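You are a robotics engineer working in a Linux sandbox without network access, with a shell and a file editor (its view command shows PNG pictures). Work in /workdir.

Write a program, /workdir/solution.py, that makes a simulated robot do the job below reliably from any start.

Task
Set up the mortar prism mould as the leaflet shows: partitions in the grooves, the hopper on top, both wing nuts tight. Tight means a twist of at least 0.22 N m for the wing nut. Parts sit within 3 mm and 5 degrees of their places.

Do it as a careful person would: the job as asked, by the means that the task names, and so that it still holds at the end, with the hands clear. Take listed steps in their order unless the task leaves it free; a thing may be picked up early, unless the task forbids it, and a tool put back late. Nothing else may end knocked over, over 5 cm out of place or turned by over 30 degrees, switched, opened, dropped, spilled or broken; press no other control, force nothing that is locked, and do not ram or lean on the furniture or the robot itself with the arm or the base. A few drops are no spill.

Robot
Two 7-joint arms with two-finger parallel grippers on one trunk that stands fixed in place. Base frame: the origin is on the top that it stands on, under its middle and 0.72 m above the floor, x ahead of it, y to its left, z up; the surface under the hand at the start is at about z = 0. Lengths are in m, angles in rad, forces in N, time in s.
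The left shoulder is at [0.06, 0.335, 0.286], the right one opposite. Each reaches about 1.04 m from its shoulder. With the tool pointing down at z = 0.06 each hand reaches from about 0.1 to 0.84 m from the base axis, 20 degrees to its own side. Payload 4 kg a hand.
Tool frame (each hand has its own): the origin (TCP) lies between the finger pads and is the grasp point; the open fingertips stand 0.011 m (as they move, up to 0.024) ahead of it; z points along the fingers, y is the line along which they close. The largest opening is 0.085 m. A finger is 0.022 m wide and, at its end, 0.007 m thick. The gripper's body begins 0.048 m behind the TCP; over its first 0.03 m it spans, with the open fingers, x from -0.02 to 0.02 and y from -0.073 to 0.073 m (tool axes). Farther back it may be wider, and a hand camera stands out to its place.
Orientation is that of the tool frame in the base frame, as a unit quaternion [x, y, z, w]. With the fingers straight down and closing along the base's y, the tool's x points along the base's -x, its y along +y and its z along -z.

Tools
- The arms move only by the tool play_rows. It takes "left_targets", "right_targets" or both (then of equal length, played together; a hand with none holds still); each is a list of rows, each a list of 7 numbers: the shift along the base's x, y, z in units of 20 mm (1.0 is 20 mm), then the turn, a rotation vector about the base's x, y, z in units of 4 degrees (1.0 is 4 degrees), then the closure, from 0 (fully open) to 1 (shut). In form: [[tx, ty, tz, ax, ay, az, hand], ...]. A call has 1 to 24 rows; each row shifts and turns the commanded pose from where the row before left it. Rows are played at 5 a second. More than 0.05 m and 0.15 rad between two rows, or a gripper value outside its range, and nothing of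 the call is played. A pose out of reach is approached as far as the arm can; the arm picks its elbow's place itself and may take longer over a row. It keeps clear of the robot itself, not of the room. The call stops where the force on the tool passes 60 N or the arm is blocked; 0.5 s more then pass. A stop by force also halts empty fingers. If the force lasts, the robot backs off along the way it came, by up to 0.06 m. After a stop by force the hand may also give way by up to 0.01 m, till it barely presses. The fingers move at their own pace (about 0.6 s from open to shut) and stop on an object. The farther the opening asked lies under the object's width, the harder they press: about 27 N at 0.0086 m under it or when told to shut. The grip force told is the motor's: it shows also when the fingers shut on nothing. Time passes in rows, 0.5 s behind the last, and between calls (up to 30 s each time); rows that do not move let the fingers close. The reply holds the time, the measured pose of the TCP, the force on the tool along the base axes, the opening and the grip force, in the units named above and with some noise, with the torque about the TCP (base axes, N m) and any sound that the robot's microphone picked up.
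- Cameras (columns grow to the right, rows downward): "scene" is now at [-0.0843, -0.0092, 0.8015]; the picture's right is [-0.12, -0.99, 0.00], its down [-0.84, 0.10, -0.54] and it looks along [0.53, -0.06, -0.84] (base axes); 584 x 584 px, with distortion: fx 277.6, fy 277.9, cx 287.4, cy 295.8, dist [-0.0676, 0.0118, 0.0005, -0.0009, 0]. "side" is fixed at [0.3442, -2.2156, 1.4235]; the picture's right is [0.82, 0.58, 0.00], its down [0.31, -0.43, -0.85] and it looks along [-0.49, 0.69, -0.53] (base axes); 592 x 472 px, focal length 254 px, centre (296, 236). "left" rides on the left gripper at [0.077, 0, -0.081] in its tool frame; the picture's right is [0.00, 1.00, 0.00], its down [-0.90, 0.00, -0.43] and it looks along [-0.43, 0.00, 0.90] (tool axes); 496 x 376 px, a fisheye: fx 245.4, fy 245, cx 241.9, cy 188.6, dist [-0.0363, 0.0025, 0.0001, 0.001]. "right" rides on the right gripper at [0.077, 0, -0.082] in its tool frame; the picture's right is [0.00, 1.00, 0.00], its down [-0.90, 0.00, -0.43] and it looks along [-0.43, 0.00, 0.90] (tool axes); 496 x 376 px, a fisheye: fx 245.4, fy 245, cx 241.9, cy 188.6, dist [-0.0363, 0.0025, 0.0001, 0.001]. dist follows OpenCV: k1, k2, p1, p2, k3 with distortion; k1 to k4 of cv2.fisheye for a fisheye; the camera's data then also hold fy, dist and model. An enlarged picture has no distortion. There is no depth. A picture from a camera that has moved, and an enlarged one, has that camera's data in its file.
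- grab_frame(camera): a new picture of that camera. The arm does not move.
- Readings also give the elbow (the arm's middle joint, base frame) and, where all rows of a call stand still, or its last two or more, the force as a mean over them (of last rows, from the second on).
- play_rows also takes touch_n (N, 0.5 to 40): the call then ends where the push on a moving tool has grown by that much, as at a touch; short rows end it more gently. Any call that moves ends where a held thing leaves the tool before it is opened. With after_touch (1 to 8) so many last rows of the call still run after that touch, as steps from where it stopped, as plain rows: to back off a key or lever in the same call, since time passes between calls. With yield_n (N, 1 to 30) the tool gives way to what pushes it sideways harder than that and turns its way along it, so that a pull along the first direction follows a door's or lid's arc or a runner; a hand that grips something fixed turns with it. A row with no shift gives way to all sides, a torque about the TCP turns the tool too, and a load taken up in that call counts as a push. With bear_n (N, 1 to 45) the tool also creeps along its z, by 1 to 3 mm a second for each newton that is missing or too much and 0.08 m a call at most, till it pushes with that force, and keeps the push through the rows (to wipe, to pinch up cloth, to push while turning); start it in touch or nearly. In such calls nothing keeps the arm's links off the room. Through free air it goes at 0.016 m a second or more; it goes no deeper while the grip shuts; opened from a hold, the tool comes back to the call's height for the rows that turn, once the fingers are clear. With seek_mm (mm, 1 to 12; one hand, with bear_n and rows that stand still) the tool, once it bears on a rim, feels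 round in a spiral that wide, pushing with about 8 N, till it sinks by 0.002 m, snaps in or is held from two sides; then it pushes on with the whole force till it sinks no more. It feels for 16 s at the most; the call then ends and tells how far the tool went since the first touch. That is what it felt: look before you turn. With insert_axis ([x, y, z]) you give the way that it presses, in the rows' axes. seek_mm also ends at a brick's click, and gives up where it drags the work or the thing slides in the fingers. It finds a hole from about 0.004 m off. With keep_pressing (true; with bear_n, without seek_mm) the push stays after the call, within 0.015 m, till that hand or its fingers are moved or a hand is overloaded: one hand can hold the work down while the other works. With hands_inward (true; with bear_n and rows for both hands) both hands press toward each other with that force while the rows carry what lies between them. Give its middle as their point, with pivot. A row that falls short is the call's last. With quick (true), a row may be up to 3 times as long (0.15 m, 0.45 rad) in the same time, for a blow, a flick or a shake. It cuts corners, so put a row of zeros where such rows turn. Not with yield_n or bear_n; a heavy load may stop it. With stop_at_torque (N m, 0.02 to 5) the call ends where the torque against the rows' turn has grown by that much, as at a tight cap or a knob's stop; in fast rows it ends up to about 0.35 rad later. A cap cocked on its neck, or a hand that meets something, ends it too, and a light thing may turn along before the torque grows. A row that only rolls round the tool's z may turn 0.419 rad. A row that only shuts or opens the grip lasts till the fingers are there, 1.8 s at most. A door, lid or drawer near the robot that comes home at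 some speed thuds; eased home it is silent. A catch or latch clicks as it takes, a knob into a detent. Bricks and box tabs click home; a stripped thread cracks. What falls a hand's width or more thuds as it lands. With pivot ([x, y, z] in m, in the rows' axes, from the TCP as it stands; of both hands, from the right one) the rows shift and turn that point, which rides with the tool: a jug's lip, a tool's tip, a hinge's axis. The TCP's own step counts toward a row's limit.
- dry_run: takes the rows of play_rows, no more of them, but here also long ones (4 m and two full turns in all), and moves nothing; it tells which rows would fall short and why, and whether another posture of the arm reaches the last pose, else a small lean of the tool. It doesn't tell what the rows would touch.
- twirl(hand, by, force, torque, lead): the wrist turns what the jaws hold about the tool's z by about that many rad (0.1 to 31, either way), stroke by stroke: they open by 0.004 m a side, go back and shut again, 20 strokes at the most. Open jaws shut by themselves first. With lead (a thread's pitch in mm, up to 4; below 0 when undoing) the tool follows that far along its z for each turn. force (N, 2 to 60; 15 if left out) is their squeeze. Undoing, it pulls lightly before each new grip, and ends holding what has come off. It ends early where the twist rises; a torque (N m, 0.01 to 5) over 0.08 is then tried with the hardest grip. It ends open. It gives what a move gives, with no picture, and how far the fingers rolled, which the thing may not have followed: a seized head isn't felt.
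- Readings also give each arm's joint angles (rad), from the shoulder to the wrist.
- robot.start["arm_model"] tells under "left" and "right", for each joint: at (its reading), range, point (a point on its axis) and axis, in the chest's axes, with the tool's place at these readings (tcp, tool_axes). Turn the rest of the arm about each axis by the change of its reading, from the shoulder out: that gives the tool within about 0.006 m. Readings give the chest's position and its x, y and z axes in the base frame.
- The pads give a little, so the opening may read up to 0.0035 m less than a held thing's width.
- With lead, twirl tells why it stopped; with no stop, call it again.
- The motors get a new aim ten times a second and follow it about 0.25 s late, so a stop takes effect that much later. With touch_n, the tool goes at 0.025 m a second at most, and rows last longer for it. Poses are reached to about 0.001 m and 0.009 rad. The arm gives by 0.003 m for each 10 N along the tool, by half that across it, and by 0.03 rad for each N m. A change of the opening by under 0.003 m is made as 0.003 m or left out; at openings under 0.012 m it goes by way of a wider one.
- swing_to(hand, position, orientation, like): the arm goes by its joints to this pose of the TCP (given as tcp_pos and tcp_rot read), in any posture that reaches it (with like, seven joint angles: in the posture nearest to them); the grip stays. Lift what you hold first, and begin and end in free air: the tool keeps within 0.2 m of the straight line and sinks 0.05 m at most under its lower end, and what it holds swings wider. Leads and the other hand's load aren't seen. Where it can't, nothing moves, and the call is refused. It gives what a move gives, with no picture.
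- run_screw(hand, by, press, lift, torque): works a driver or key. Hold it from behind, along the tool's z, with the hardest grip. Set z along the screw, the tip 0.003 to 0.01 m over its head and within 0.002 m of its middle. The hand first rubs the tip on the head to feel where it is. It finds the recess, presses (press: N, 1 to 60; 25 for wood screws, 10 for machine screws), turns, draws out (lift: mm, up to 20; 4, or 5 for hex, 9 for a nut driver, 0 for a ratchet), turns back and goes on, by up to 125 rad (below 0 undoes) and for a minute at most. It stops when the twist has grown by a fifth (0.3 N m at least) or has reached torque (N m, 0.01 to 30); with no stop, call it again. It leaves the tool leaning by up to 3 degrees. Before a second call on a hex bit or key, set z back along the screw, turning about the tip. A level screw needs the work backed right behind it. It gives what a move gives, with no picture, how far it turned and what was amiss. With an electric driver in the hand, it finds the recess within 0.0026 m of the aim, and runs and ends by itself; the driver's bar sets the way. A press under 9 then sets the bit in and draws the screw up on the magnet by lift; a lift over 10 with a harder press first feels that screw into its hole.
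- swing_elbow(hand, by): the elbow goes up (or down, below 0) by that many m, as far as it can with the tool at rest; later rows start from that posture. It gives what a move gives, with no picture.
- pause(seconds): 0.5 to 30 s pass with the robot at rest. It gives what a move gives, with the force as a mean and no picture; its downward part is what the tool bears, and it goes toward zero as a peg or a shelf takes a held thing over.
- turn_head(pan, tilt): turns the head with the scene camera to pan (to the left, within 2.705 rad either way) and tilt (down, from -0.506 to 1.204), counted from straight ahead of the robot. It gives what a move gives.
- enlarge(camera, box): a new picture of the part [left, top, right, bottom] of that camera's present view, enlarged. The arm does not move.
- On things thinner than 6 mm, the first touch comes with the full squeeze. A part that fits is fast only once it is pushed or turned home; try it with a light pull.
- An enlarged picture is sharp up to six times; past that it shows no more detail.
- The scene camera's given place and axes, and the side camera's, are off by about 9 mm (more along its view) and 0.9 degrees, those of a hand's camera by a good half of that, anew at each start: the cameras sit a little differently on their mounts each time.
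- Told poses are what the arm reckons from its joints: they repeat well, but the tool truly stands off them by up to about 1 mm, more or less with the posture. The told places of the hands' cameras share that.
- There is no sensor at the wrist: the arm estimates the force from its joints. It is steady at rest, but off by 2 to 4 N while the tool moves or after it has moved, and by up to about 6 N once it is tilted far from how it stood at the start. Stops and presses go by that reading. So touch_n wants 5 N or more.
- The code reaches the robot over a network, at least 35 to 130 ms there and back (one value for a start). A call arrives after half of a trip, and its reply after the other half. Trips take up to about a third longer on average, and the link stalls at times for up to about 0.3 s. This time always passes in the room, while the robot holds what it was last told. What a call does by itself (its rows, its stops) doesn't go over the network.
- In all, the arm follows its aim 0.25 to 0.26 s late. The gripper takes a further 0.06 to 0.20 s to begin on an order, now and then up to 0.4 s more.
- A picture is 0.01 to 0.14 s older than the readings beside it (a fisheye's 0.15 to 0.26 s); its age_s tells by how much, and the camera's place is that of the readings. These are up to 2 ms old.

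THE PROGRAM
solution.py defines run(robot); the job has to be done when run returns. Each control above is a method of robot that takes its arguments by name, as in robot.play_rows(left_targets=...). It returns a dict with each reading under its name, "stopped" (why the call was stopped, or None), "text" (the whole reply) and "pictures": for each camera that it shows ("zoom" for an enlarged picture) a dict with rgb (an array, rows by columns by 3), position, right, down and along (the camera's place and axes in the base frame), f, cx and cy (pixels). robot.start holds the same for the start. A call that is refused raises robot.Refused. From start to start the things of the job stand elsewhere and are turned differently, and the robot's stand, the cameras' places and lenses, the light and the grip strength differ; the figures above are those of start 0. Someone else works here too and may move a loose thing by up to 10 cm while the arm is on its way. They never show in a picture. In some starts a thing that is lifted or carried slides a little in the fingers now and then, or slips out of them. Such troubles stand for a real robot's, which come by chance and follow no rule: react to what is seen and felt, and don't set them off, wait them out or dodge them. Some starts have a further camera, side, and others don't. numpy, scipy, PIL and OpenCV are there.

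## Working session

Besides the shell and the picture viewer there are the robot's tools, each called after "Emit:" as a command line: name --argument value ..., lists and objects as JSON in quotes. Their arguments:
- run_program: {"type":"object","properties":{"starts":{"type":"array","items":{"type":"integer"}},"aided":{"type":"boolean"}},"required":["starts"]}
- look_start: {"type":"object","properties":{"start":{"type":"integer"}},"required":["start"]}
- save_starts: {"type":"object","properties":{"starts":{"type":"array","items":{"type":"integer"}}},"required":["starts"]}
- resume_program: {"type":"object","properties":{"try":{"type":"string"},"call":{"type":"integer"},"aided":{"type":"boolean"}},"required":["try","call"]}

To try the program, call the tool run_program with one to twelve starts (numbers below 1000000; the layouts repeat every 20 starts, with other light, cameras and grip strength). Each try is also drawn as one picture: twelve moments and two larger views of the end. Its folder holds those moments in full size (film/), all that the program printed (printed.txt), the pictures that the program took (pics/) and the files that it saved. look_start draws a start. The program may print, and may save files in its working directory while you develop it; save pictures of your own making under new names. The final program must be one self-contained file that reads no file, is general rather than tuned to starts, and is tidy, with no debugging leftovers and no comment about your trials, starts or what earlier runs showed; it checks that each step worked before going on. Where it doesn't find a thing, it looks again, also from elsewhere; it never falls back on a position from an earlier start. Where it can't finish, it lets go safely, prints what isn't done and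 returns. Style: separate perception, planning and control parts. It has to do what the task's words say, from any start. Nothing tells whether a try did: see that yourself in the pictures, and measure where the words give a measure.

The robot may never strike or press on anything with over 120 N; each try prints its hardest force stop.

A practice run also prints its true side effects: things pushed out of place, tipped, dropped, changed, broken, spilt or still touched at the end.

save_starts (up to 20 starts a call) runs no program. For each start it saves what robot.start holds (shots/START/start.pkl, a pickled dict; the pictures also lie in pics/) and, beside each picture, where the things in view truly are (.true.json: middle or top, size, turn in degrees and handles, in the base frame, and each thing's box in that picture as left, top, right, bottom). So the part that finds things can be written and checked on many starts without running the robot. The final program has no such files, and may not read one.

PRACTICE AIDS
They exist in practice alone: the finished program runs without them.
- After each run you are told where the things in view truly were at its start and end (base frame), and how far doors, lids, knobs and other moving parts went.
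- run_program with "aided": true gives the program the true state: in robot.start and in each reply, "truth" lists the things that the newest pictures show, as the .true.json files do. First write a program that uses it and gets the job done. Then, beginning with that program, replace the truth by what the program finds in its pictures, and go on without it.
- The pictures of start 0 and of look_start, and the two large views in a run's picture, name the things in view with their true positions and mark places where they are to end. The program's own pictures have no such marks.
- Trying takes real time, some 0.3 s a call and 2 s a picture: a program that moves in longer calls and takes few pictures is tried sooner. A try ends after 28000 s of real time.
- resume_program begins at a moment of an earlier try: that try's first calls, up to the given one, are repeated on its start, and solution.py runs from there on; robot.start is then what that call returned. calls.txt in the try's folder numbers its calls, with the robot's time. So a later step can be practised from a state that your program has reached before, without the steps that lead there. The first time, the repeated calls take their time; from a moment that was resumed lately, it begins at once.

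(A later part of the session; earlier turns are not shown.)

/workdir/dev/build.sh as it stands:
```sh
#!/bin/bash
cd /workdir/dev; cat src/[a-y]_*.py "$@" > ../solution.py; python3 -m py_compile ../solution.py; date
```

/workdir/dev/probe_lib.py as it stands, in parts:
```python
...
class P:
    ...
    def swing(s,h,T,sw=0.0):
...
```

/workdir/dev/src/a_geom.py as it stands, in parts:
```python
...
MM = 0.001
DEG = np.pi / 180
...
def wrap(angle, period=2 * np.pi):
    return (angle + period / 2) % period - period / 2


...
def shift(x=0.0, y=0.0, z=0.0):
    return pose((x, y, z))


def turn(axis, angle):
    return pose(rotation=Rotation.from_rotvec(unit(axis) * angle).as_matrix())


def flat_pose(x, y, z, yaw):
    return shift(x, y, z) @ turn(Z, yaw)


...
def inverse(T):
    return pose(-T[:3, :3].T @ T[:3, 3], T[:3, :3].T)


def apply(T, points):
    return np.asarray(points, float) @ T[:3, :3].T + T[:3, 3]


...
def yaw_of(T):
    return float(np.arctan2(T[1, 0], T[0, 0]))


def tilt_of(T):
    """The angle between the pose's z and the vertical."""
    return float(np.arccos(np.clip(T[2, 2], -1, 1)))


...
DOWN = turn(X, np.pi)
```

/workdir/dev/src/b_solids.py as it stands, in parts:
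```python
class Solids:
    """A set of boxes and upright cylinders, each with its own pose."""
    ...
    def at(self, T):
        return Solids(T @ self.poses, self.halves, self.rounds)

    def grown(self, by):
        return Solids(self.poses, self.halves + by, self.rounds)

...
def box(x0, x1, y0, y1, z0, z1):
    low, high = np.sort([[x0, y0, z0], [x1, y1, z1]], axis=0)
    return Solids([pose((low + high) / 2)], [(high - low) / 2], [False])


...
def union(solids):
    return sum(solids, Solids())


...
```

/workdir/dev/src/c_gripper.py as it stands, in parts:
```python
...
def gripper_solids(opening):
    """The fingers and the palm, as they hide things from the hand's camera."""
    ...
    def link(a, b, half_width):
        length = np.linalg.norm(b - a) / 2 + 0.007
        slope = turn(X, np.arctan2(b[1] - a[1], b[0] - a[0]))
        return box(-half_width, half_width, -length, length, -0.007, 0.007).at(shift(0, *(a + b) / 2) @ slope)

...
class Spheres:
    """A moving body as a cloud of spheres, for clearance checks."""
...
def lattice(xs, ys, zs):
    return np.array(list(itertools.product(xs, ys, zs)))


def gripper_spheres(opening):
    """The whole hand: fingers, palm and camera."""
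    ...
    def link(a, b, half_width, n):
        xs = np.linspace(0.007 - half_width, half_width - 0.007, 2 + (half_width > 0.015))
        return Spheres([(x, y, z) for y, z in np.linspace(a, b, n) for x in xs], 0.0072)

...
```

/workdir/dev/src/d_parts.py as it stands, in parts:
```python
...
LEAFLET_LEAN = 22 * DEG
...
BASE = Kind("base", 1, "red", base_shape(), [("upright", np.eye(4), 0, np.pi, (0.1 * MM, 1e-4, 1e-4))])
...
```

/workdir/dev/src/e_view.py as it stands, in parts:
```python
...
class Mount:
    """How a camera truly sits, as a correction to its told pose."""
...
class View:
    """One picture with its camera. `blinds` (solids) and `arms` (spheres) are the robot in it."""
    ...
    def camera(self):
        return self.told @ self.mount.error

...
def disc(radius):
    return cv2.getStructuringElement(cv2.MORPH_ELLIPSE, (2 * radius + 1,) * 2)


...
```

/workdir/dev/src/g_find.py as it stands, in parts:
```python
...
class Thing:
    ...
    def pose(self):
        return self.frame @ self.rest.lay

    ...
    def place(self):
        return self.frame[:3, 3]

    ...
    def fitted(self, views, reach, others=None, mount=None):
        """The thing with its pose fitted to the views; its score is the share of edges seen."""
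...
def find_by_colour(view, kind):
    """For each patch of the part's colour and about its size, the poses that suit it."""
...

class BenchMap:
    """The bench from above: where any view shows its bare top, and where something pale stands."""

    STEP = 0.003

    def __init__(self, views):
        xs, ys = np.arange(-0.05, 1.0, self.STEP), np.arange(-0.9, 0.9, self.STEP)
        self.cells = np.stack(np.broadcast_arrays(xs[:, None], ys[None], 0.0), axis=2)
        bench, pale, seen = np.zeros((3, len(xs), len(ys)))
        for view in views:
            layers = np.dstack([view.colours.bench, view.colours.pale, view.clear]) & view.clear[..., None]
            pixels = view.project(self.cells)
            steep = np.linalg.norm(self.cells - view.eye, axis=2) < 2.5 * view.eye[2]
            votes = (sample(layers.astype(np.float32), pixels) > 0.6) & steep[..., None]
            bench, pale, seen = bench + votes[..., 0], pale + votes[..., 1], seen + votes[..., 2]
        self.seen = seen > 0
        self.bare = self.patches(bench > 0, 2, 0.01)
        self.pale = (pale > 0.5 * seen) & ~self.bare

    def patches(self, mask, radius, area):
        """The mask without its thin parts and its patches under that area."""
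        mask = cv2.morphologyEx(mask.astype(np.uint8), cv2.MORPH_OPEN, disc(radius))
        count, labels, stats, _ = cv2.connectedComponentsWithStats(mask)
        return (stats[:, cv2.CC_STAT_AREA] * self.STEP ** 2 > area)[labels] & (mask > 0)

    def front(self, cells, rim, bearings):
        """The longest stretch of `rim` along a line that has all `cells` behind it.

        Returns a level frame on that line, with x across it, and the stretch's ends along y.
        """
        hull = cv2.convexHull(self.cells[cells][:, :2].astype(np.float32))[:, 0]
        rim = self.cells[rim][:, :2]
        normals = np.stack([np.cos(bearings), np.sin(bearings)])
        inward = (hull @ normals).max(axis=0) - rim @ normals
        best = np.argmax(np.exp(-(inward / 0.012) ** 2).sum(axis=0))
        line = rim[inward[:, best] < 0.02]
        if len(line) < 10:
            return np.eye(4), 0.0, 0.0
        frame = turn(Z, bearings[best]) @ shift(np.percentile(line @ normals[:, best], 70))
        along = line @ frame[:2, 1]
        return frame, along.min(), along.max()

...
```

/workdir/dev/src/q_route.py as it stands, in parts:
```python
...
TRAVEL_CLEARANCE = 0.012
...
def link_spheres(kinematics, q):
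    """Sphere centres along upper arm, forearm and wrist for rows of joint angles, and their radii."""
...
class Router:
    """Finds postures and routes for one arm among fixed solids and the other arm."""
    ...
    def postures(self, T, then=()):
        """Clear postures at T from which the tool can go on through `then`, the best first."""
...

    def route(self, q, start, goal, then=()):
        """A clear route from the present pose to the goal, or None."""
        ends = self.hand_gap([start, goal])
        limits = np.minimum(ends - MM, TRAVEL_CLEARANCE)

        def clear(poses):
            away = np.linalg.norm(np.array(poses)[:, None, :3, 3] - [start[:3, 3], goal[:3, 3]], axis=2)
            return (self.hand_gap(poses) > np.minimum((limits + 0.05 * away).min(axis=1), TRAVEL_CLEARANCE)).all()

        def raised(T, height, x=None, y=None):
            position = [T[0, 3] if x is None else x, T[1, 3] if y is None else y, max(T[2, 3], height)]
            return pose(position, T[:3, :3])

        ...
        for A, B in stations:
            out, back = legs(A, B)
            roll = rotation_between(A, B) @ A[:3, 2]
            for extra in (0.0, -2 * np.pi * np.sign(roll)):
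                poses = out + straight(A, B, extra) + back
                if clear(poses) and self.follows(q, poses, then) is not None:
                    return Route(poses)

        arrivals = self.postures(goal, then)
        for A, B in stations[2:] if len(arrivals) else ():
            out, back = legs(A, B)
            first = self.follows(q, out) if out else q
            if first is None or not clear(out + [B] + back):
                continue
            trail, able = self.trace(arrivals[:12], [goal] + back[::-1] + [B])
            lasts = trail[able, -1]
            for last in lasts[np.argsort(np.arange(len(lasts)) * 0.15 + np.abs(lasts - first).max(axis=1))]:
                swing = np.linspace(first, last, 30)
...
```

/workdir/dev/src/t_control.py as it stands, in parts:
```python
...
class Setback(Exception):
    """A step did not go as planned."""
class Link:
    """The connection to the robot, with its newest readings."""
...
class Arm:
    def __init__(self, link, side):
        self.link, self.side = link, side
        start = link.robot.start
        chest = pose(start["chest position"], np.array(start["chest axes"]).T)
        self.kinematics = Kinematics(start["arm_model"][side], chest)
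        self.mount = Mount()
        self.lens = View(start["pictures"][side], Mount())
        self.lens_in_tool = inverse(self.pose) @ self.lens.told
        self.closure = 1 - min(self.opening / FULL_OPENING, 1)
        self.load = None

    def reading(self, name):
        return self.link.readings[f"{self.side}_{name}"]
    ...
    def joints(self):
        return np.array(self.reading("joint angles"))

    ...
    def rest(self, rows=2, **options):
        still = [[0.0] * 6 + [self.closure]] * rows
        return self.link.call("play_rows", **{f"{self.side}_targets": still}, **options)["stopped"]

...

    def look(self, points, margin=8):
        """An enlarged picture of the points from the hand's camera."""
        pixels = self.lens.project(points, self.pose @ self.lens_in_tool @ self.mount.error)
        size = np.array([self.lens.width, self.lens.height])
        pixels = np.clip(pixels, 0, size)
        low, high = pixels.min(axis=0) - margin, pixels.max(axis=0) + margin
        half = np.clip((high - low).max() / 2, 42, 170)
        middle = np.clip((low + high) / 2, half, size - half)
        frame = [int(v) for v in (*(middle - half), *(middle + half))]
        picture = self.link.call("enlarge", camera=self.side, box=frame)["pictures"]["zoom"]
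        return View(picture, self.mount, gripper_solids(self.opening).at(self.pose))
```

View /workdir/pics/a.png

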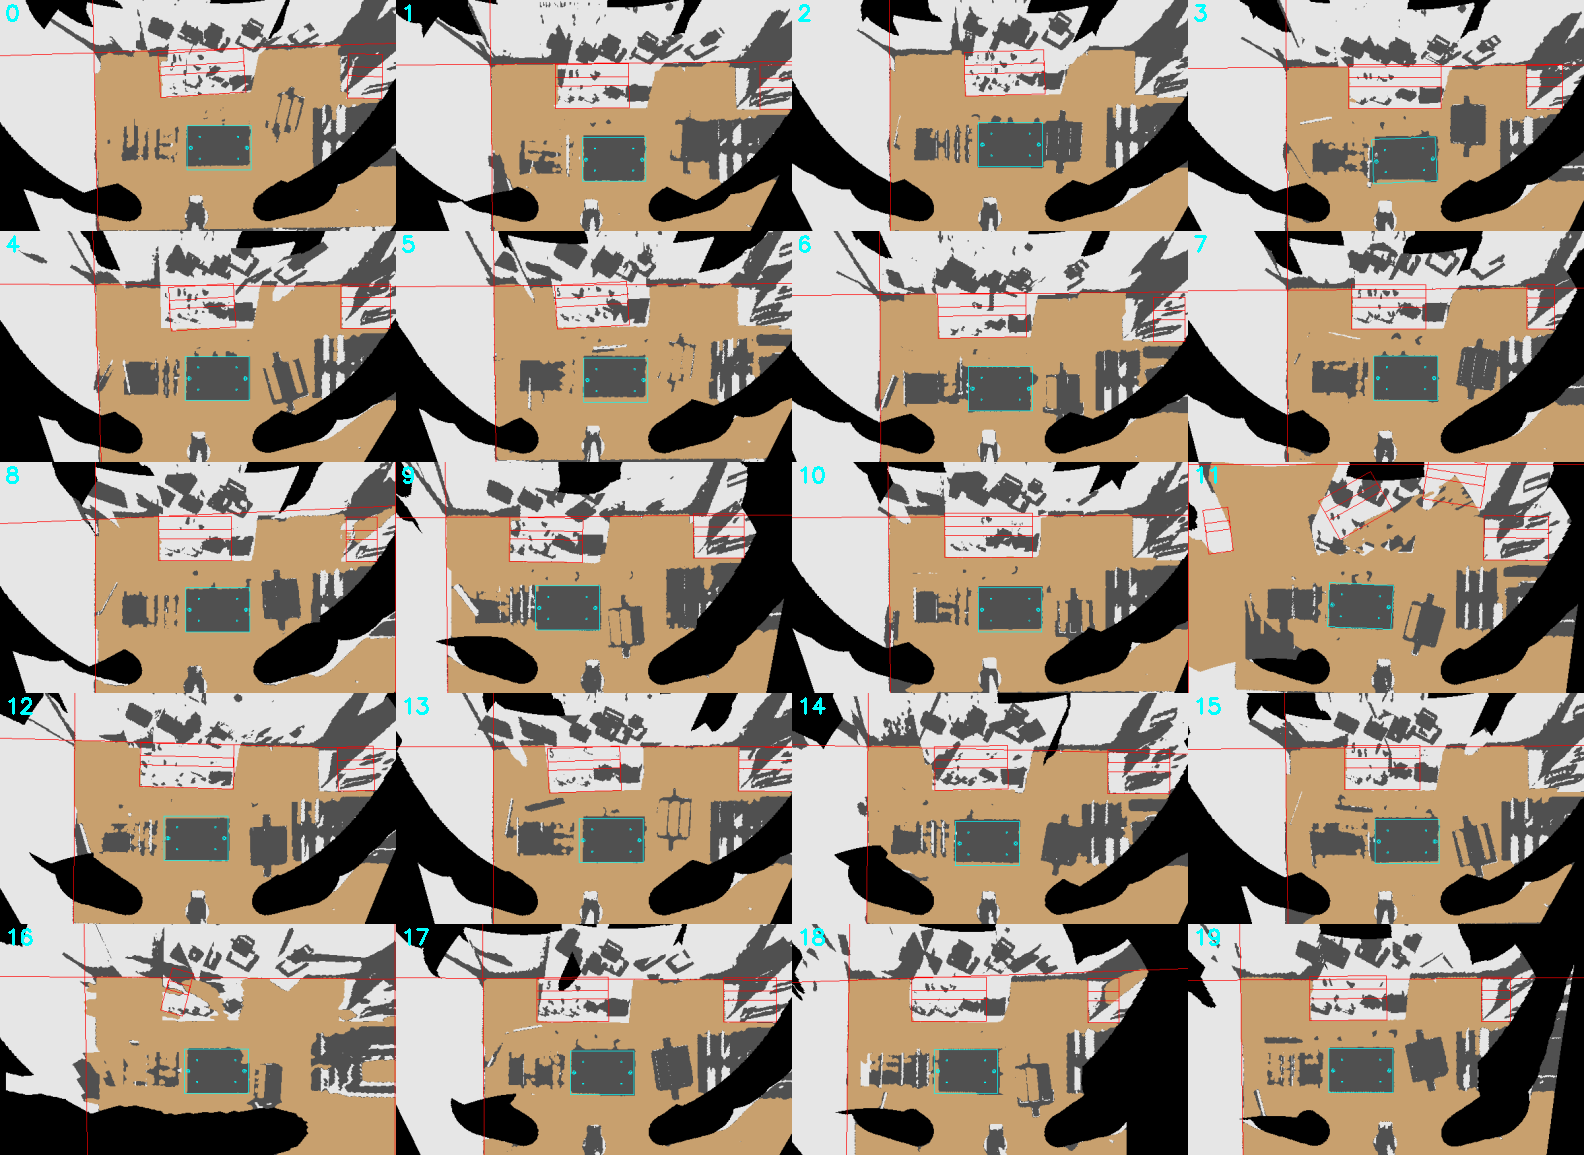

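```bash
cd /workdir/dev; cat > src/f_colour.py <<'EOF'


class Colours:
    """A picture's pixels sorted by material. Colours are judged against the bench top's own."""

    def __init__(self, view):
        red, green, blue = np.moveaxis(np.log(view.smooth + 12), 2, 0)
        reddish, yellowish = red - green, green - blue
        bench = self.surely_bench(reddish + yellowish, (np.abs(reddish - yellowish) < 0.15) & (green > 4))
        reddish, yellowish, light = (c - np.median(c[bench]) for c in (reddish, yellowish, green))
        warm = reddish + yellowish
        self.bench = (np.abs(warm) < 0.13) & (np.abs(reddish - yellowish) < 0.11) & (np.abs(light + 0.1) < 0.5)
        self.pale = (warm < -0.13) & (reddish > -0.25) & (light > -0.45)
        self.red = reddish - yellowish > 0.22
        self.green = (reddish - yellowish < -0.2) & (reddish < -0.25)
        self.gold = (yellowish > 0.3) & (yellowish - reddish > 0.25) & ~self.green
        self.black = (light < -0.55) & (warm < -0.1) & ~self.green

    @staticmethod
    def surely_bench(warmth, dull):
        """Of the dull colours that fill much of the picture, the bench top's is the warmest."""
        counts, edges = np.histogram(warmth[dull], np.arange(0.1, 0.56, 0.01))
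        counts = ndimage.gaussian_filter1d(counts.astype(float), 2.5, mode="nearest")
        peaks = np.flatnonzero((counts[1:-1] > counts[:-2]) & (counts[1:-1] >= counts[2:])) + 1
        peaks = peaks[counts[peaks] > 0.25 * counts[peaks].max(initial=0)]
        bench = dull & (np.abs(warmth - (edges[peaks[-1]] if len(peaks) else 0.3)) < 0.06)
        return bench | (bench.sum() < 50)
EOF
python3 - <<'EOF'
s=open('src/g_find.py').read()
i=s.index('    def front(self')
s=s[:i]+'''    def boundary(self, region, beyond, bearings):
        """The straight line along which `region` best gives way to `beyond`, facing one of the bearings.

        Returns a level frame on that line, with x across it, and the ends of the stretch along its y.
        """
        rim = region & ~ndimage.binary_erosion(region, border_value=1)
        rim = self.cells[rim & (cv2.dilate(beyond.astype(np.uint8), disc(3)) > 0)][:, :2]
        bulk = self.cells[::4, ::4][region[::4, ::4]][:, :2]
        ticks, best = np.arange(-1.5, 1.5, self.STEP), (0, 0, 0)
        for bearing in bearings:
            normal = np.array([np.cos(bearing), np.sin(bearing)])
            on_line = ndimage.gaussian_filter1d(np.histogram(rim @ normal, ticks)[0].astype(float), 1.5)
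            past = len(bulk) - np.roll(np.cumsum(np.histogram(bulk @ normal, ticks)[0]), -4)
            score = on_line - 0.05 * past
            best = max(best, (score.max(), bearing, ticks[score.argmax()] + self.STEP))
        frame = turn(Z, best[1]) @ shift(best[2])
        along = rim[np.abs(rim @ frame[:2, 0] - best[2]) < 0.012] @ frame[:2, 1]
        return (frame, along.min(), along.max()) if best[0] > 4 else (frame, 0.0, 0.0)

    def walls(self):
        """Walls stand where the bare top ends along a straight line, with something pale beyond."""
        walls = Solids()
        for side in (-90, 0, 90):
            frame, start, end = self.boundary(self.bare, self.pale, np.arange(side - 15, side + 15, 0.25) * DEG)
            if end - start > 0.2:
                walls += box(0, 1, -2, 2, -0.1, 2).at(frame)
        return walls

    def leaflets(self, walls):
        """Leaflets are large pale patches within the walls. They lean back from their feet."""
        inside = np.ones(self.pale.shape, bool)
        for frame, half in zip(walls.poses, walls.halves):
            inside &= apply(inverse(frame), self.cells)[..., 0] < -half[0] - 0.02
        labels, count = ndimage.label(self.patches(self.pale & inside, 1, 0.012))
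        leaflets = Solids()
        for sheet in (labels == i + 1 for i in range(count)):
            closed = cv2.morphologyEx(sheet.astype(np.uint8), cv2.MORPH_CLOSE, disc(4))
            if self.patches(ndimage.binary_fill_holes(closed), 12, 0.008).any():
                frame, start, end = self.boundary(sheet, self.bare, np.arange(150, 210, 0.5) * DEG)
                if end - start > 0.08:
                    sides = start - 0.005, end + 0.005
                    leaflets += (box(-0.03, 0, *sides, 0, 0.3).at(frame @ turn(Y, -LEAFLET_LEAN))
                                 + box(-0.2, -0.1, *sides, 0, 0.28).at(frame))
        return leaflets
'''
s=s.replace('''        self.bare = self.patches(bench > 0, 2, 0.01)
        self.pale = (pale > 0.5 * seen) & ~self.bare''','''        self.bare = self.patches((bench > 0) & (bench >= pale), 2, 0.01)
        self.pale = (pale > 0) & ~self.bare''')
open('src/g_find.py','w').write(s)
EOF
python3 t2.py $(seq 0 19) 20 31 40 2>&1 | sed 's/np.float64//g; s/array//g'
```

```text
0 0.14 0.04 base [ 0.327 -0.097] 0.0 0.94 walls [(2.0, (0.762)), (89.0, (0.456))] leaf [(([ 0.696, -0.045]), -178, (0.43)), (([ 0.701, -0.757]), 179, (0.16))] [[0.64, -0.04]]
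1 0.12 0.04 base [ 0.274 -0.093] 0.0 0.93 walls [(-84.8, (0.696)), (-0.5, (0.702)), (89.5, (0.453))] leaf [(([ 0.651, -0.036]), 180, (0.45))] [[0.597, -0.042]]
2 0.13 0.04 base [ 0.341 -0.095] 0.0 0.96 walls [(1.2, (0.756)), (89.5, (0.456))] leaf [(([ 0.704, -0.101]), -179, (0.44)), (([ 0.715, -0.778]), 178, (0.23))] [[0.644, -0.101]]
3 0.13 0.04 base [ 0.271 -0.086] 2.7 0.92 walls [(0.8, (0.696)), (89.5, (0.447))] leaf [(([ 0.654, -0.72 ]), -180, (0.16)), (([ 0.651, -0.042]), 180, (0.44))] [[0.597, -0.042]]
4 0.12 0.04 base [ 0.328 -0.089] 0.0 0.96 walls [(-83.0, (0.729)), (0.8, (0.744)), (90.8, (0.441))] leaf [(([ 0.697, -0.046]), -178, (0.43))] [[0.647, -0.042]]
5 0.13 0.04 base [ 0.321 -0.1  ] 0.0 0.95 walls [(0.0, (0.744)), (90.8, (0.444))] leaf [(([ 0.702, -0.043]), 180, (0.43)), (([ 0.716, -0.742]), -178, (0.21))] [[0.647, -0.042]]
6 0.13 0.04 base [ 0.282 -0.05 ] 0.0 0.95 walls [(0.2, (0.687)), (90.5, (0.495))] leaf [(([ 0.649, -0.75 ]), 178, (0.29)), (([0.651, 0.025]), -179, (0.42))] [[0.601, 0.019]]
7 0.12 0.04 base [ 0.33  -0.092] 0.0 0.93 walls [(0.0, (0.738)), (87.8, (0.459))] leaf [(([ 0.699, -0.054]), 180, (0.43)), (([ 0.702, -0.709]), 178, (0.12))] [[0.649, -0.055]]
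8 0.14 0.04 base [ 0.327 -0.092] 0.0 0.95 walls [(0.2, (0.747)), (90.0, (0.468))] leaf [(([ 0.696, -0.031]), 180, (0.45)), (([ 0.696, -0.726]), 180, (0.18))] [[0.647, -0.042]]
9 0.14 0.04 base [0.335 0.119] 0.0 0.94 walls [(0.5, (0.756)), (90.0, (0.648))] leaf [(([0.689, 0.172]), 178, (0.45)), (([ 0.71 , -0.567]), -180, (0.23))] [[0.632, 0.168]]
10 0.13 0.04 base [ 0.327 -0.093] 0.0 0.95 walls [(0.2, (0.756)), (89.8, (0.459))] leaf [(([ 0.707, -0.772]), 176, (0.23)), (([ 0.708, -0.016]), 180, (0.43))] [[0.65, -0.016]]
11 0.13 0.04 base [0.343 0.115] -2.7 0.95 walls [(-2.7, (0.768)), (90.0, (0.639))] leaf [(([ 0.702, -0.588]), 180, (0.29)), (([0.704, 0.086]), -179, (0.42))] [[0.643, 0.093]]
12 0.13 0.04 base [0.339 0.007] 0.0 0.94 walls [(0.2, (0.753)), (88.5, (0.564))] leaf [(([ 0.702, -0.671]), -178, (0.26)), (([0.702, 0.05 ]), 180, (0.43))] [[0.647, 0.058]]
13 0.14 0.04 base [ 0.328 -0.08 ] 0.0 0.92 walls [(3.2, (0.723)), (90.0, (0.459))] leaf [(([ 0.702, -0.007]), -178, (0.45)), (([ 0.702, -0.782]), 180, (0.25))] [[0.642, -0.01]]
14 0.13 0.03 base [0.314 0.01 ] 0.0 0.95 walls [(-1.2, (0.747)), (89.5, (0.558))] leaf [(([ 0.693, -0.678]), 180, (0.27)), (([0.701, 0.05 ]), 178, (0.43))] [[0.642, 0.05]]
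15 0.12 0.04 base [ 0.324 -0.097] 0.0 0.94 walls [(-82.8, (0.723)), (0.2, (0.753)), (88.8, (0.456))] leaf [(([ 0.705, -0.028]), 180, (0.44))] [[0.651, -0.026]]
16 0.15 0.04 base [ 0.33  -0.085] 0.0 0.96 walls [(-0.2, (0.753)), (92.3, (0.438))] leaf [(([ 0.371, -0.718]), 174, (0.39)), (([ 0.706, -0.764]), -180, (0.17)), (([ 0.708, -0.031]), 180, (0.45))] [[0.647, -0.042]]
17 0.14 0.04 base [ 0.322 -0.039] 0.0 0.95 walls [(-1.5, (0.741)), (90.8, (0.492))] leaf [(([0.699, 0.047]), 180, (0.43)), (([ 0.702, -0.711]), 180, (0.24))] [[0.647, 0.047]]
18 0.13 0.04 base [0.329 0.108] 0.0 0.93 walls [(-86.5, (0.483)), (-0.2, (0.744)), (89.5, (0.648))] leaf [(([0.7  , 0.153]), 180, (0.43))] [[0.647, 0.158]]
19 0.12 0.04 base [0.332 0.112] 0.0 0.92 walls [(-93.0, (0.402)), (0.2, (0.756)), (90.5, (0.645))] leaf [(([0.709, 0.122]), -179, (0.44))] [[0.651, 0.118]]
20 0.13 0.04 base [ 0.333 -0.086] 0.0 0.93 walls [(-1.2, (0.738)), (89.8, (0.453))] leaf [(([ 0.691, -0.029]), -178, (0.42)), (([ 0.707, -0.767]), 179, (0.27))] [[0.64, -0.04]]
31 0.15 0.03 base [0.359 0.126] 0.0 0.97 walls [(-78.5, (0.579)), (0.8, (0.795)), (90.0, (0.648))] leaf [(([ 0.42 , -0.397]), -177, (0.11)), (([0.703, 0.098]), -179, (0.43))] [[0.643, 0.093]]
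40 0.14 0.04 base [ 0.334 -0.089] 0.0 0.95 walls [(-91.5, (0.732)), (0.0, (0.753)), (90.8, (0.447))] leaf [(([ 0.695, -0.034]), -178, (0.43)), (([ 0.709, -0.676]), -176, (0.09))] [[0.64, -0.04]]
```

View /workdir/pics/a.png

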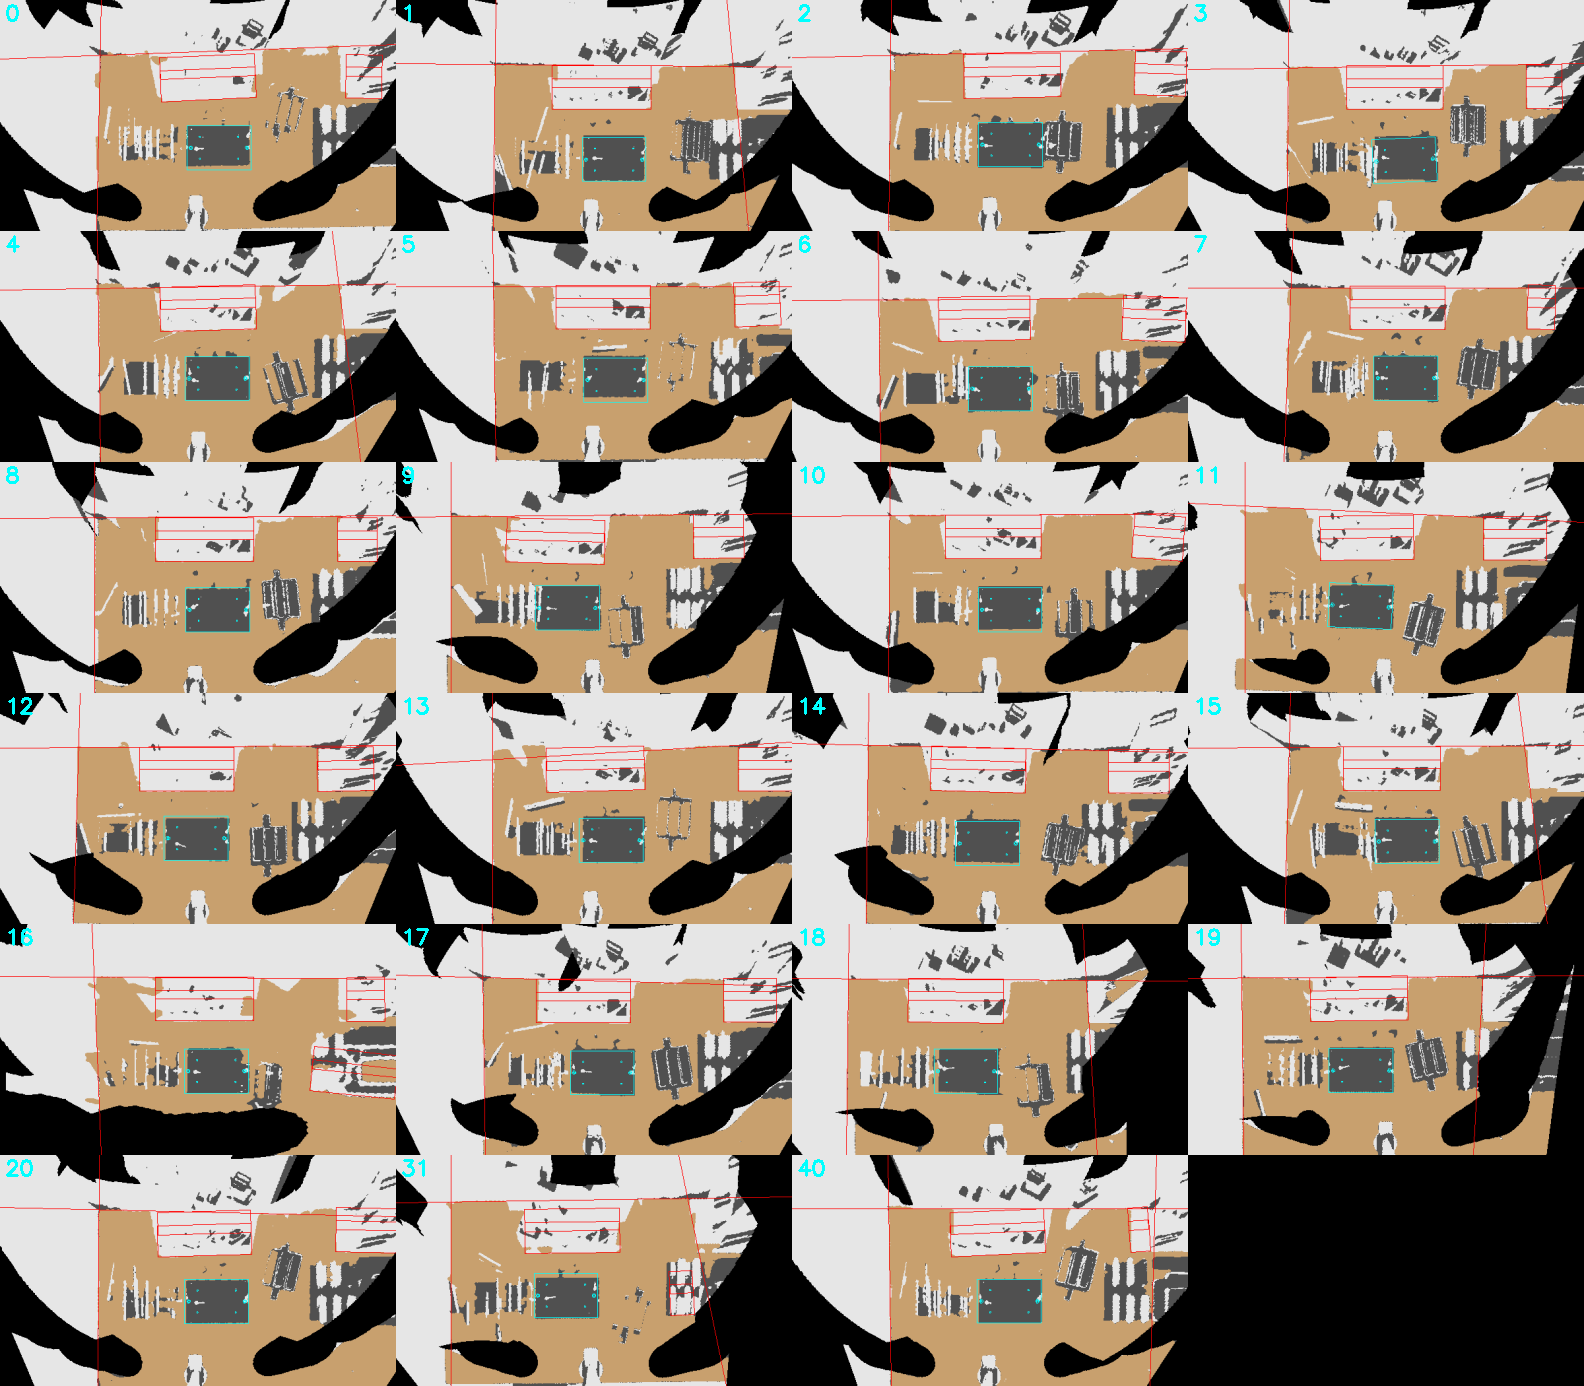

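```bash
cd /workdir/dev; python3 - <<'EOF'
s=open('src/g_find.py').read()
s=s.replace('''        self.pale = (pale > 0) & ~self.bare''','''        self.pale, self.paleness = (pale > 0) & ~self.bare, pale / np.maximum(seen, 1)''')
s=s.replace('''    def walls(self):''','''    def pale_share(self, frame, near, far, start, end):
        """How pale the views show a rectangle of that frame."""
        x, y, _ = np.moveaxis(apply(inverse(frame), self.cells), 2, 0)
        strip = self.seen & (x > near) & (x < far) & (y > start) & (y < end)
        return self.paleness[strip].mean() if strip.sum() > 500 else 0.0

    def walls(self):''')
s=s.replace('''            if end - start > 0.2:
''','''            share = self.pale_share(frame, 0.03, 0.15, start, end)
            if DEBUG: print('   wall',side,round(share,2),round(end-start,2),end='')
            if end - start > 0.2 and share > 0.7:
''')
s=s.replace('''            closed = cv2.morphologyEx(sheet.astype(np.uint8), cv2.MORPH_CLOSE, disc(4))
            if self.patches(ndimage.binary_fill_holes(closed), 12, 0.008).any():
                frame, start, end = self.boundary(sheet, self.bare, np.arange(150, 210, 0.5) * DEG)
                if end - start > 0.08:
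                    sides = start - 0.005, end + 0.005
                    leaflets += (box(-0.03, 0, *sides, 0, 0.3).at(frame @ turn(Y, -LEAFLET_LEAN))
                                 + box(-0.2, -0.1, *sides, 0, 0.28).at(frame))
''','''            frame, start, end = self.boundary(sheet, self.bare, np.arange(150, 210, 0.5) * DEG)
            if DEBUG: print('   leaf',frame[:2,3].round(2),round(self.pale_share(frame, -0.22, -0.005, start, end),2),round(end-start,2),end='')
            if end - start > 0.08 and self.pale_share(frame, -0.22, -0.005, start, end) > 0.55:
                sides = start - 0.005, end + 0.005
                leaflets += (box(-0.03, 0, *sides, 0, 0.3).at(frame @ turn(Y, -LEAFLET_LEAN))
                             + box(-0.2, -0.1, *sides, 0, 0.28).at(frame))
''')
s=s.replace("class BenchMap:","DEBUG=1\nclass BenchMap:")
open('src/g_find.py','w').write(s)
EOF
python3 t2.py $(seq 0 19) 20 31 40 2>&1 | sed 's/np.float64//g; s/array//g; s/base.*//'
```

```text
   wall -90 0.0 0.0   wall 0 0.84 1.08   wall 90 1.0 0.75   leaf [0.54 0.02] 0.79 0.42   leaf [ 0.56 -0.01] 0.69 0.150 0.16 0.05 
   wall -90 0.35 0.73   wall 0 0.77 1.09   wall 90 1.0 0.74   leaf [0.44 0.01] 0.22 0.13   leaf [ 0.5 -0. ] 0.71 0.25   leaf [ 0.5 -0. ] 0.8 0.44   leaf [0.13 0.08] 0.0 0.01 0.17 0.04 
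   wall -90 0.0 0.0   wall 0 0.8 1.09   wall 90 1.0 0.73   leaf [0.55 0.01] 0.78 0.43   leaf [ 0.58 -0.02] 0.66 0.222 0.14 0.04 
   wall -90 0.0 0.0   wall 0 0.8 1.08   wall 90 1.0 0.73   leaf [0.5 0. ] 0.72 0.15   leaf [ 0.5 -0. ] 0.81 0.43   leaf [0.19 0.1 ] 0.0 0.03 0.15 0.04 
   wall -90 0.35 0.75   wall 0 0.76 1.11   wall 90 1.0 0.81   leaf [0.55 0.01] 0.8 0.42   leaf [ 0.56 -0.  ] 0.73 0.214 0.15 0.04 
   wall -90 0.0 0.0   wall 0 0.78 1.1   wall 90 1.0 0.79   leaf [ 0.55 -0.  ] 0.78 0.42   leaf [0.54 0.02] 0.7 0.25 0.14 0.04 
   wall -90 0.0 0.0   wall 0 0.75 1.12   wall 90 1.0 0.73   leaf [ 0.53 -0.02] 0.72 0.28   leaf [0.5  0.01] 0.79 0.41   leaf [1.3  0.74] 0.0 0.06 0.15 0.05 
   wall -90 0.0 0.0   wall 0 0.81 1.08   wall 90 1.0 0.55   leaf [ 0.55 -0.  ] 0.81 0.42   leaf [ 0.57 -0.01] 0.69 0.117 0.14 0.04 
   wall -90 0.0 0.0   wall 0 0.8 1.1   wall 90 1.0 0.71   leaf [-0.21 -0.11] 0.59 0.4   leaf [ 0.55 -0.  ] 0.82 0.44   leaf [ 0.55 -0.  ] 0.68 0.17   leaf [1.3  0.74] 0.0 0.08 0.17 0.04 
   wall -90 0.0 0.0   wall 0 0.86 1.08   wall 90 1.0 0.65   leaf [ 0.26 -0.01] 0.38 0.07   leaf [ 0.53 -0.01] 0.79 0.44   leaf [0.55 0.  ] 0.74 0.229 0.16 0.04 
   wall -90 0.0 0.0   wall 0 0.77 1.1   wall 90 1.0 0.44   leaf [ 0.61 -0.05] 0.69 0.22   leaf [ 0.56 -0.  ] 0.79 0.4210 0.14 0.04 
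   wall -90 0.0 0.0   wall 0 0.73 0.99   wall 90 0.96 0.81   leaf [ 0.55 -0.  ] 0.72 0.28   leaf [0.55 0.01] 0.79 0.4111 0.15 0.04 
   wall -90 0.0 0.0   wall 0 0.84 1.09   wall 90 1.0 0.8   leaf [0.53 0.01] 0.67 0.25   leaf [ 0.55 -0.  ] 0.77 0.4212 0.16 0.05 
   wall -90 0.0 0.0   wall 0 0.8 1.11   wall 90 1.0 0.79   leaf [0.55 0.01] 0.82 0.44   leaf [ 0.55 -0.  ] 0.71 0.2413 0.16 0.04 
   wall -90 0.0 0.0   wall 0 0.77 1.09   wall 90 1.0 0.8   leaf [ 0.54 -0.  ] 0.71 0.26   leaf [ 0.55 -0.01] 0.77 0.4214 0.16 0.04 
   wall -90 0.35 0.75   wall 0 0.79 0.98   wall 90 1.0 0.56   leaf [ 0.62 -0.06] 0.68 0.25   leaf [ 0.56 -0.  ] 0.78 0.4315 0.15 0.05 
   wall -90 0.0 0.0   wall 0 0.88 1.1   wall 90 0.89 0.6   leaf [ 0.29 -0.03] 0.37 0.38   leaf [0.55 0.  ] 0.72 0.16   leaf [ 0.56 -0.  ] 0.7 0.4416 0.17 0.05 
   wall -90 0.0 0.0   wall 0 0.82 1.07   wall 90 1.0 0.79   leaf [ 0.55 -0.  ] 0.8 0.42   leaf [ 0.55 -0.  ] 0.7 0.23   leaf [0.14 0.08] 0.0 0.017 0.17 0.05 
   wall -90 0.63 0.22   wall 0 0.78 1.33   wall 90 1.0 0.59   leaf [ 0.56 -0.01] 0.7 0.13   leaf [ 0.55 -0.  ] 0.83 0.4218 0.15 0.04 
   wall -90 0.65 0.5   wall 0 0.8 1.09   wall 90 1.0 0.8   leaf [0.53 0.02] 0.82 0.12   leaf [0.56 0.01] 0.8 0.4319 0.15 0.04 
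   wall -90 0.0 0.0   wall 0 0.81 1.08   wall 90 1.0 0.77   leaf [0.54 0.01] 0.81 0.41   leaf [ 0.57 -0.01] 0.74 0.2620 0.15 0.04 
   wall -90 0.5 0.84   wall 0 0.9 1.1   wall 90 0.98 0.82   leaf [-0.04 -0.  ] 0.01 0.57   leaf [0.25 0.01] 0.37 0.1   leaf [0.2  0.11] 0.0 0.0   leaf [0.55 0.01] 0.77 0.42   leaf [ 0.6  -0.01] 0.79 0.12   leaf [0.19 0.11] 0.0 0.031 0.20 0.04 
   wall -90 0.1 0.55   wall 0 0.78 1.1   wall 90 1.0 0.81   leaf [0.54 0.02] 0.8 0.42   leaf [0.55 0.01] 0.76 0.2540 0.15 0.04 
```

```bash
cd /workdir/dev; python3 - <<'EOF'
s=open('src/g_find.py').read()
s=s.replace("DEBUG=1\n","")
s=''.join(l for l in s.splitlines(True) if 'DEBUG' not in l)
s=s.replace('''        for side in (-90, 0, 90):
''','''        for side, paleness in ((-90, 0.8), (0, 0.6), (90, 0.8)):
''').replace('''            share = self.pale_share(frame, 0.03, 0.15, start, end)
            if end - start > 0.2 and share > 0.7:''','''            if end - start > 0.2 and self.pale_share(frame, 0.03, 0.15, start, end) > paleness:''')
s=s.replace('''            if end - start > 0.08 and self.pale_share(frame, -0.22, -0.005, start, end) > 0.55:''','''            if frame[0, 3] > 0.2 and end - start > 0.08 and self.pale_share(frame, -0.22, -0.005, start, end) > 0.6:''')
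s+='''
    def room(self):
        walls = self.walls()
        return walls + self.leaflets(walls)
'''
open('src/g_find.py','w').write(s)

s=open('src/t_control.py').read()
s=s.replace('''        self.load = None

''','''        self.load, self.other = None, None

''')
i=s.index('    def look(self')
s=s[:i]+'''    def links(self):
        """The arm from its foot to its wrist, as spheres."""
        centres, radii, _ = link_spheres(self.kinematics, self.joints[None])
        x, y, z = self.kinematics.shoulder
        return Spheres(centres[0], radii) + Spheres(lattice([x], [y], np.linspace(0.03, z, 7)), 0.05)

    def hand(self):
        """The hand and what it holds, as spheres in the tool frame."""
        return gripper_spheres(self.opening) + (self.load or Spheres())

    def body(self):
        return self.links() + self.hand().at(self.pose)

    def view(self, picture):
        return View(picture, self.mount, gripper_solids(self.opening).at(self.pose), self.links() + self.other.body())

    def look_around(self):
        """A whole picture from the hand's camera."""
        return self.view(self.link.call("grab_frame", camera=self.side)["pictures"][self.side])

'''+s[i:].replace('''return View(picture, self.mount, gripper_solids(self.opening).at(self.pose))''','return self.view(picture)')
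open('src/t_control.py','w').write(s)
EOF
cat > src/r_scene.py <<'EOF'


BENCH = box(-1, 2, -2, 2, -1, 0)


class Scene:
    """What is known of the room, the base plate and the parts."""

    def __init__(self):
        self.room, self.base, self.things = Solids(), None, []

    def solids(self, without=()):
        things = [thing for thing in (self.base, *self.things) if thing and thing not in without]
        return BENCH + self.room + union(thing.solids for thing in things)
EOF
cat > src/v_survey.py <<'EOF'


def downward(x, y, z, yaw):
    """The tool pointing down; at yaw 0 its camera is on the side of the base's +x."""
    return flat_pose(x, y, z, yaw) @ DOWN


class Cell:
    """The two arms and the scene that they work in."""

    def __init__(self, robot):
        self.link, self.scene = Link(robot), Scene()
        self.left, self.right = self.arms = Arm(self.link, "left"), Arm(self.link, "right")
        self.left.other, self.right.other = self.right, self.left

    def router(self, arm, without=()):
        return Router(arm.kinematics, self.scene.solids(without), arm.other.body(), arm.hand())

    def go(self, arm, goals, then=()):
        """Travel to the first of the goals that has a route, if possible one without a swing."""
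        router = self.router(arm)
        for swings in (False, True):
            for goal in goals:
                route = router.route(arm.joints, arm.pose, goal, then, swings)
                if route:
                    arm.follow(route)
                    return goal
        raise Setback(f"the {arm.side} arm finds no clear way")

    def hover(self, arm, x, y, z, yaw):
        """Bring the tool to about that place, pointing down, and let it come to rest."""
        inward = -np.sign(y - self.scene.base.place[1])
        self.go(arm, [downward(x + dx, y + inward * dy, z, yaw + turned * DEG)
                      for dy in (0, 0.04, 0.08) for dx in (0, 0.05) for turned in (0, -15, 15, -30, 30)])
        arm.rest(1)

    def first_look(self):
        pictures = self.link.robot.start["pictures"]
        self.start_views = [arm.view(pictures[arm.side]) for arm in self.arms]
        views = self.start_views + [View(pictures["scene"], Mount(), None, self.left.body() + self.right.body())]
        self.scene.room = BenchMap(views).room().grown(0.01)
        bases = [poses[0] for view in views for poses in find_by_colour(view, BASE)]
        base = max(bases, key=lambda thing: thing.score)
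        base.frame = flat_pose(*base.place, wrap(yaw_of(base.frame), np.pi))
        self.scene.base = base

    def calibrate(self, arm):
        """Fit the camera's mount, and the base plate, to three close views of the plate."""
        base, views = self.scene.base, []
        for yaw in (np.pi, np.pi / 2, 0):
            self.hover(arm, *base.place[:2], 0.19, yaw)
            views.append(arm.look(base.points, margin=20))
        found = [poses[0] for view in views for poses in find_by_colour(view, BASE) if poses[0].score > 0.85]
        if found and base.score < 1:
            yaw = np.mean([wrap(yaw_of(thing.frame), np.pi) for thing in found])
            base.frame = flat_pose(*np.mean([thing.place for thing in found], axis=0), yaw)
        for reach in (0.008, 0.003):
            base = base.fitted(views, reach, mount=arm.mount)
        self.scene.base = base
        return base

    def survey(self):
        views = []
        for arm, steps in ((self.right, (-0.38, -0.19, 0)), (self.left, (0.4, 0.2, 0))):
            x, y, _ = self.scene.base.place
            if arm is self.right:
                self.hover(self.left, x, y + 0.4, 0.28, np.pi)
            for step in steps:
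                self.hover(arm, x, y + step, 0.28, np.pi)
                views.append(arm.look_around())
            self.calibrate(arm)
            for step in steps[::-1]:
                self.hover(arm, x, y + step, 0.28, 0)
                views.append(arm.look_around())
        return views
EOF
python3 - <<'EOF'
s=open('/workdir/dev/src/q_route.py').read()
s=s.replace("def route(self, q, start, goal, then=()):","def route(self, q, start, goal, then=(), swings=True):")
s=s.replace("        arrivals = self.postures(goal, then)\n","        arrivals = self.postures(goal, then) if swings else ()\n")
s=s.replace('''        limits = np.minimum(ends - MM, TRAVEL_CLEARANCE)
''','''        if ends[1] < 0:
            return None
        limits = np.minimum(ends - MM, TRAVEL_CLEARANCE)
''')
open('/workdir/dev/src/q_route.py','w').write(s)
EOF
cat > hooks.py <<'EOF'


import pickle, time
np.set_printoptions(precision=4,suppress=True,linewidth=200)
def six(T): return np.r_[T[:3,3]*1000,Rotation.from_matrix(T[:3,:3]).as_rotvec()/DEG].round(2)
LOG=open('log.txt','w'); NOW={'t':0,'n':0}
def say(*a): print('%4d %6.1f'%(NOW['n'],NOW['t']),*a,file=LOG,flush=True)
_call=Link.call
def call(self,name,**k):
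    NOW['n']+=1
    r=_call(self,name,**k); NOW['t']=r['time_s']
    extra=[l[:110] for l in r['text'].split('\n') if l and not l.startswith(('left','right','chest','head','time_s','picture'))]
    if r['stopped'] or (extra and name not in('grab_frame','enlarge')): say('  !',name,*extra)
    return r
Link.call=call
def slim(v): return dict(rgb=v.rgb,told=v.told,f=v.f,centre=v.centre,model=v.model,dist=v.dist,blinds=(v.blinds.poses,v.blinds.halves,v.blinds.rounds),arms=(v.arms.centres,v.arms.radii),error=v.mount.error,mount=id(v.mount))
_follow=Arm.follow
def follow(self,route):
    _follow(self,route); say('  go',self.side,self.pose[:3,3],'yaw',round(yaw_of(self.pose)/DEG),'tilt',round(180-tilt_of(self.pose)/DEG),'n',len(route.before)+len(route.after),'SWING'*bool(route.swing),self.joints.round(1))
Arm.follow=follow
EOF
cat > p8.py <<'EOF'
def run(robot):
    c=Cell(robot); c.first_look(); say('base',six(c.scene.base.frame))
    cal=c.calibrate
    def calibrate(arm):
        b=cal(arm); say('cal',six(b.frame),b.score,six(arm.mount.error)); return b
    c.calibrate=calibrate
    vs=c.survey()
    st={k:v for k,v in c.link.readings.items() if k not in('pictures','truth','text')}
    pickle.dump(dict(views=[slim(v) for v in c.start_views+vs],base=c.scene.base.frame,readings=st,truth=robot.start.get('truth')),open('survey.pkl','wb'))
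EOF
./build.sh hooks.py p8.py
```

```text
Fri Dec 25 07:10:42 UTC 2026
```

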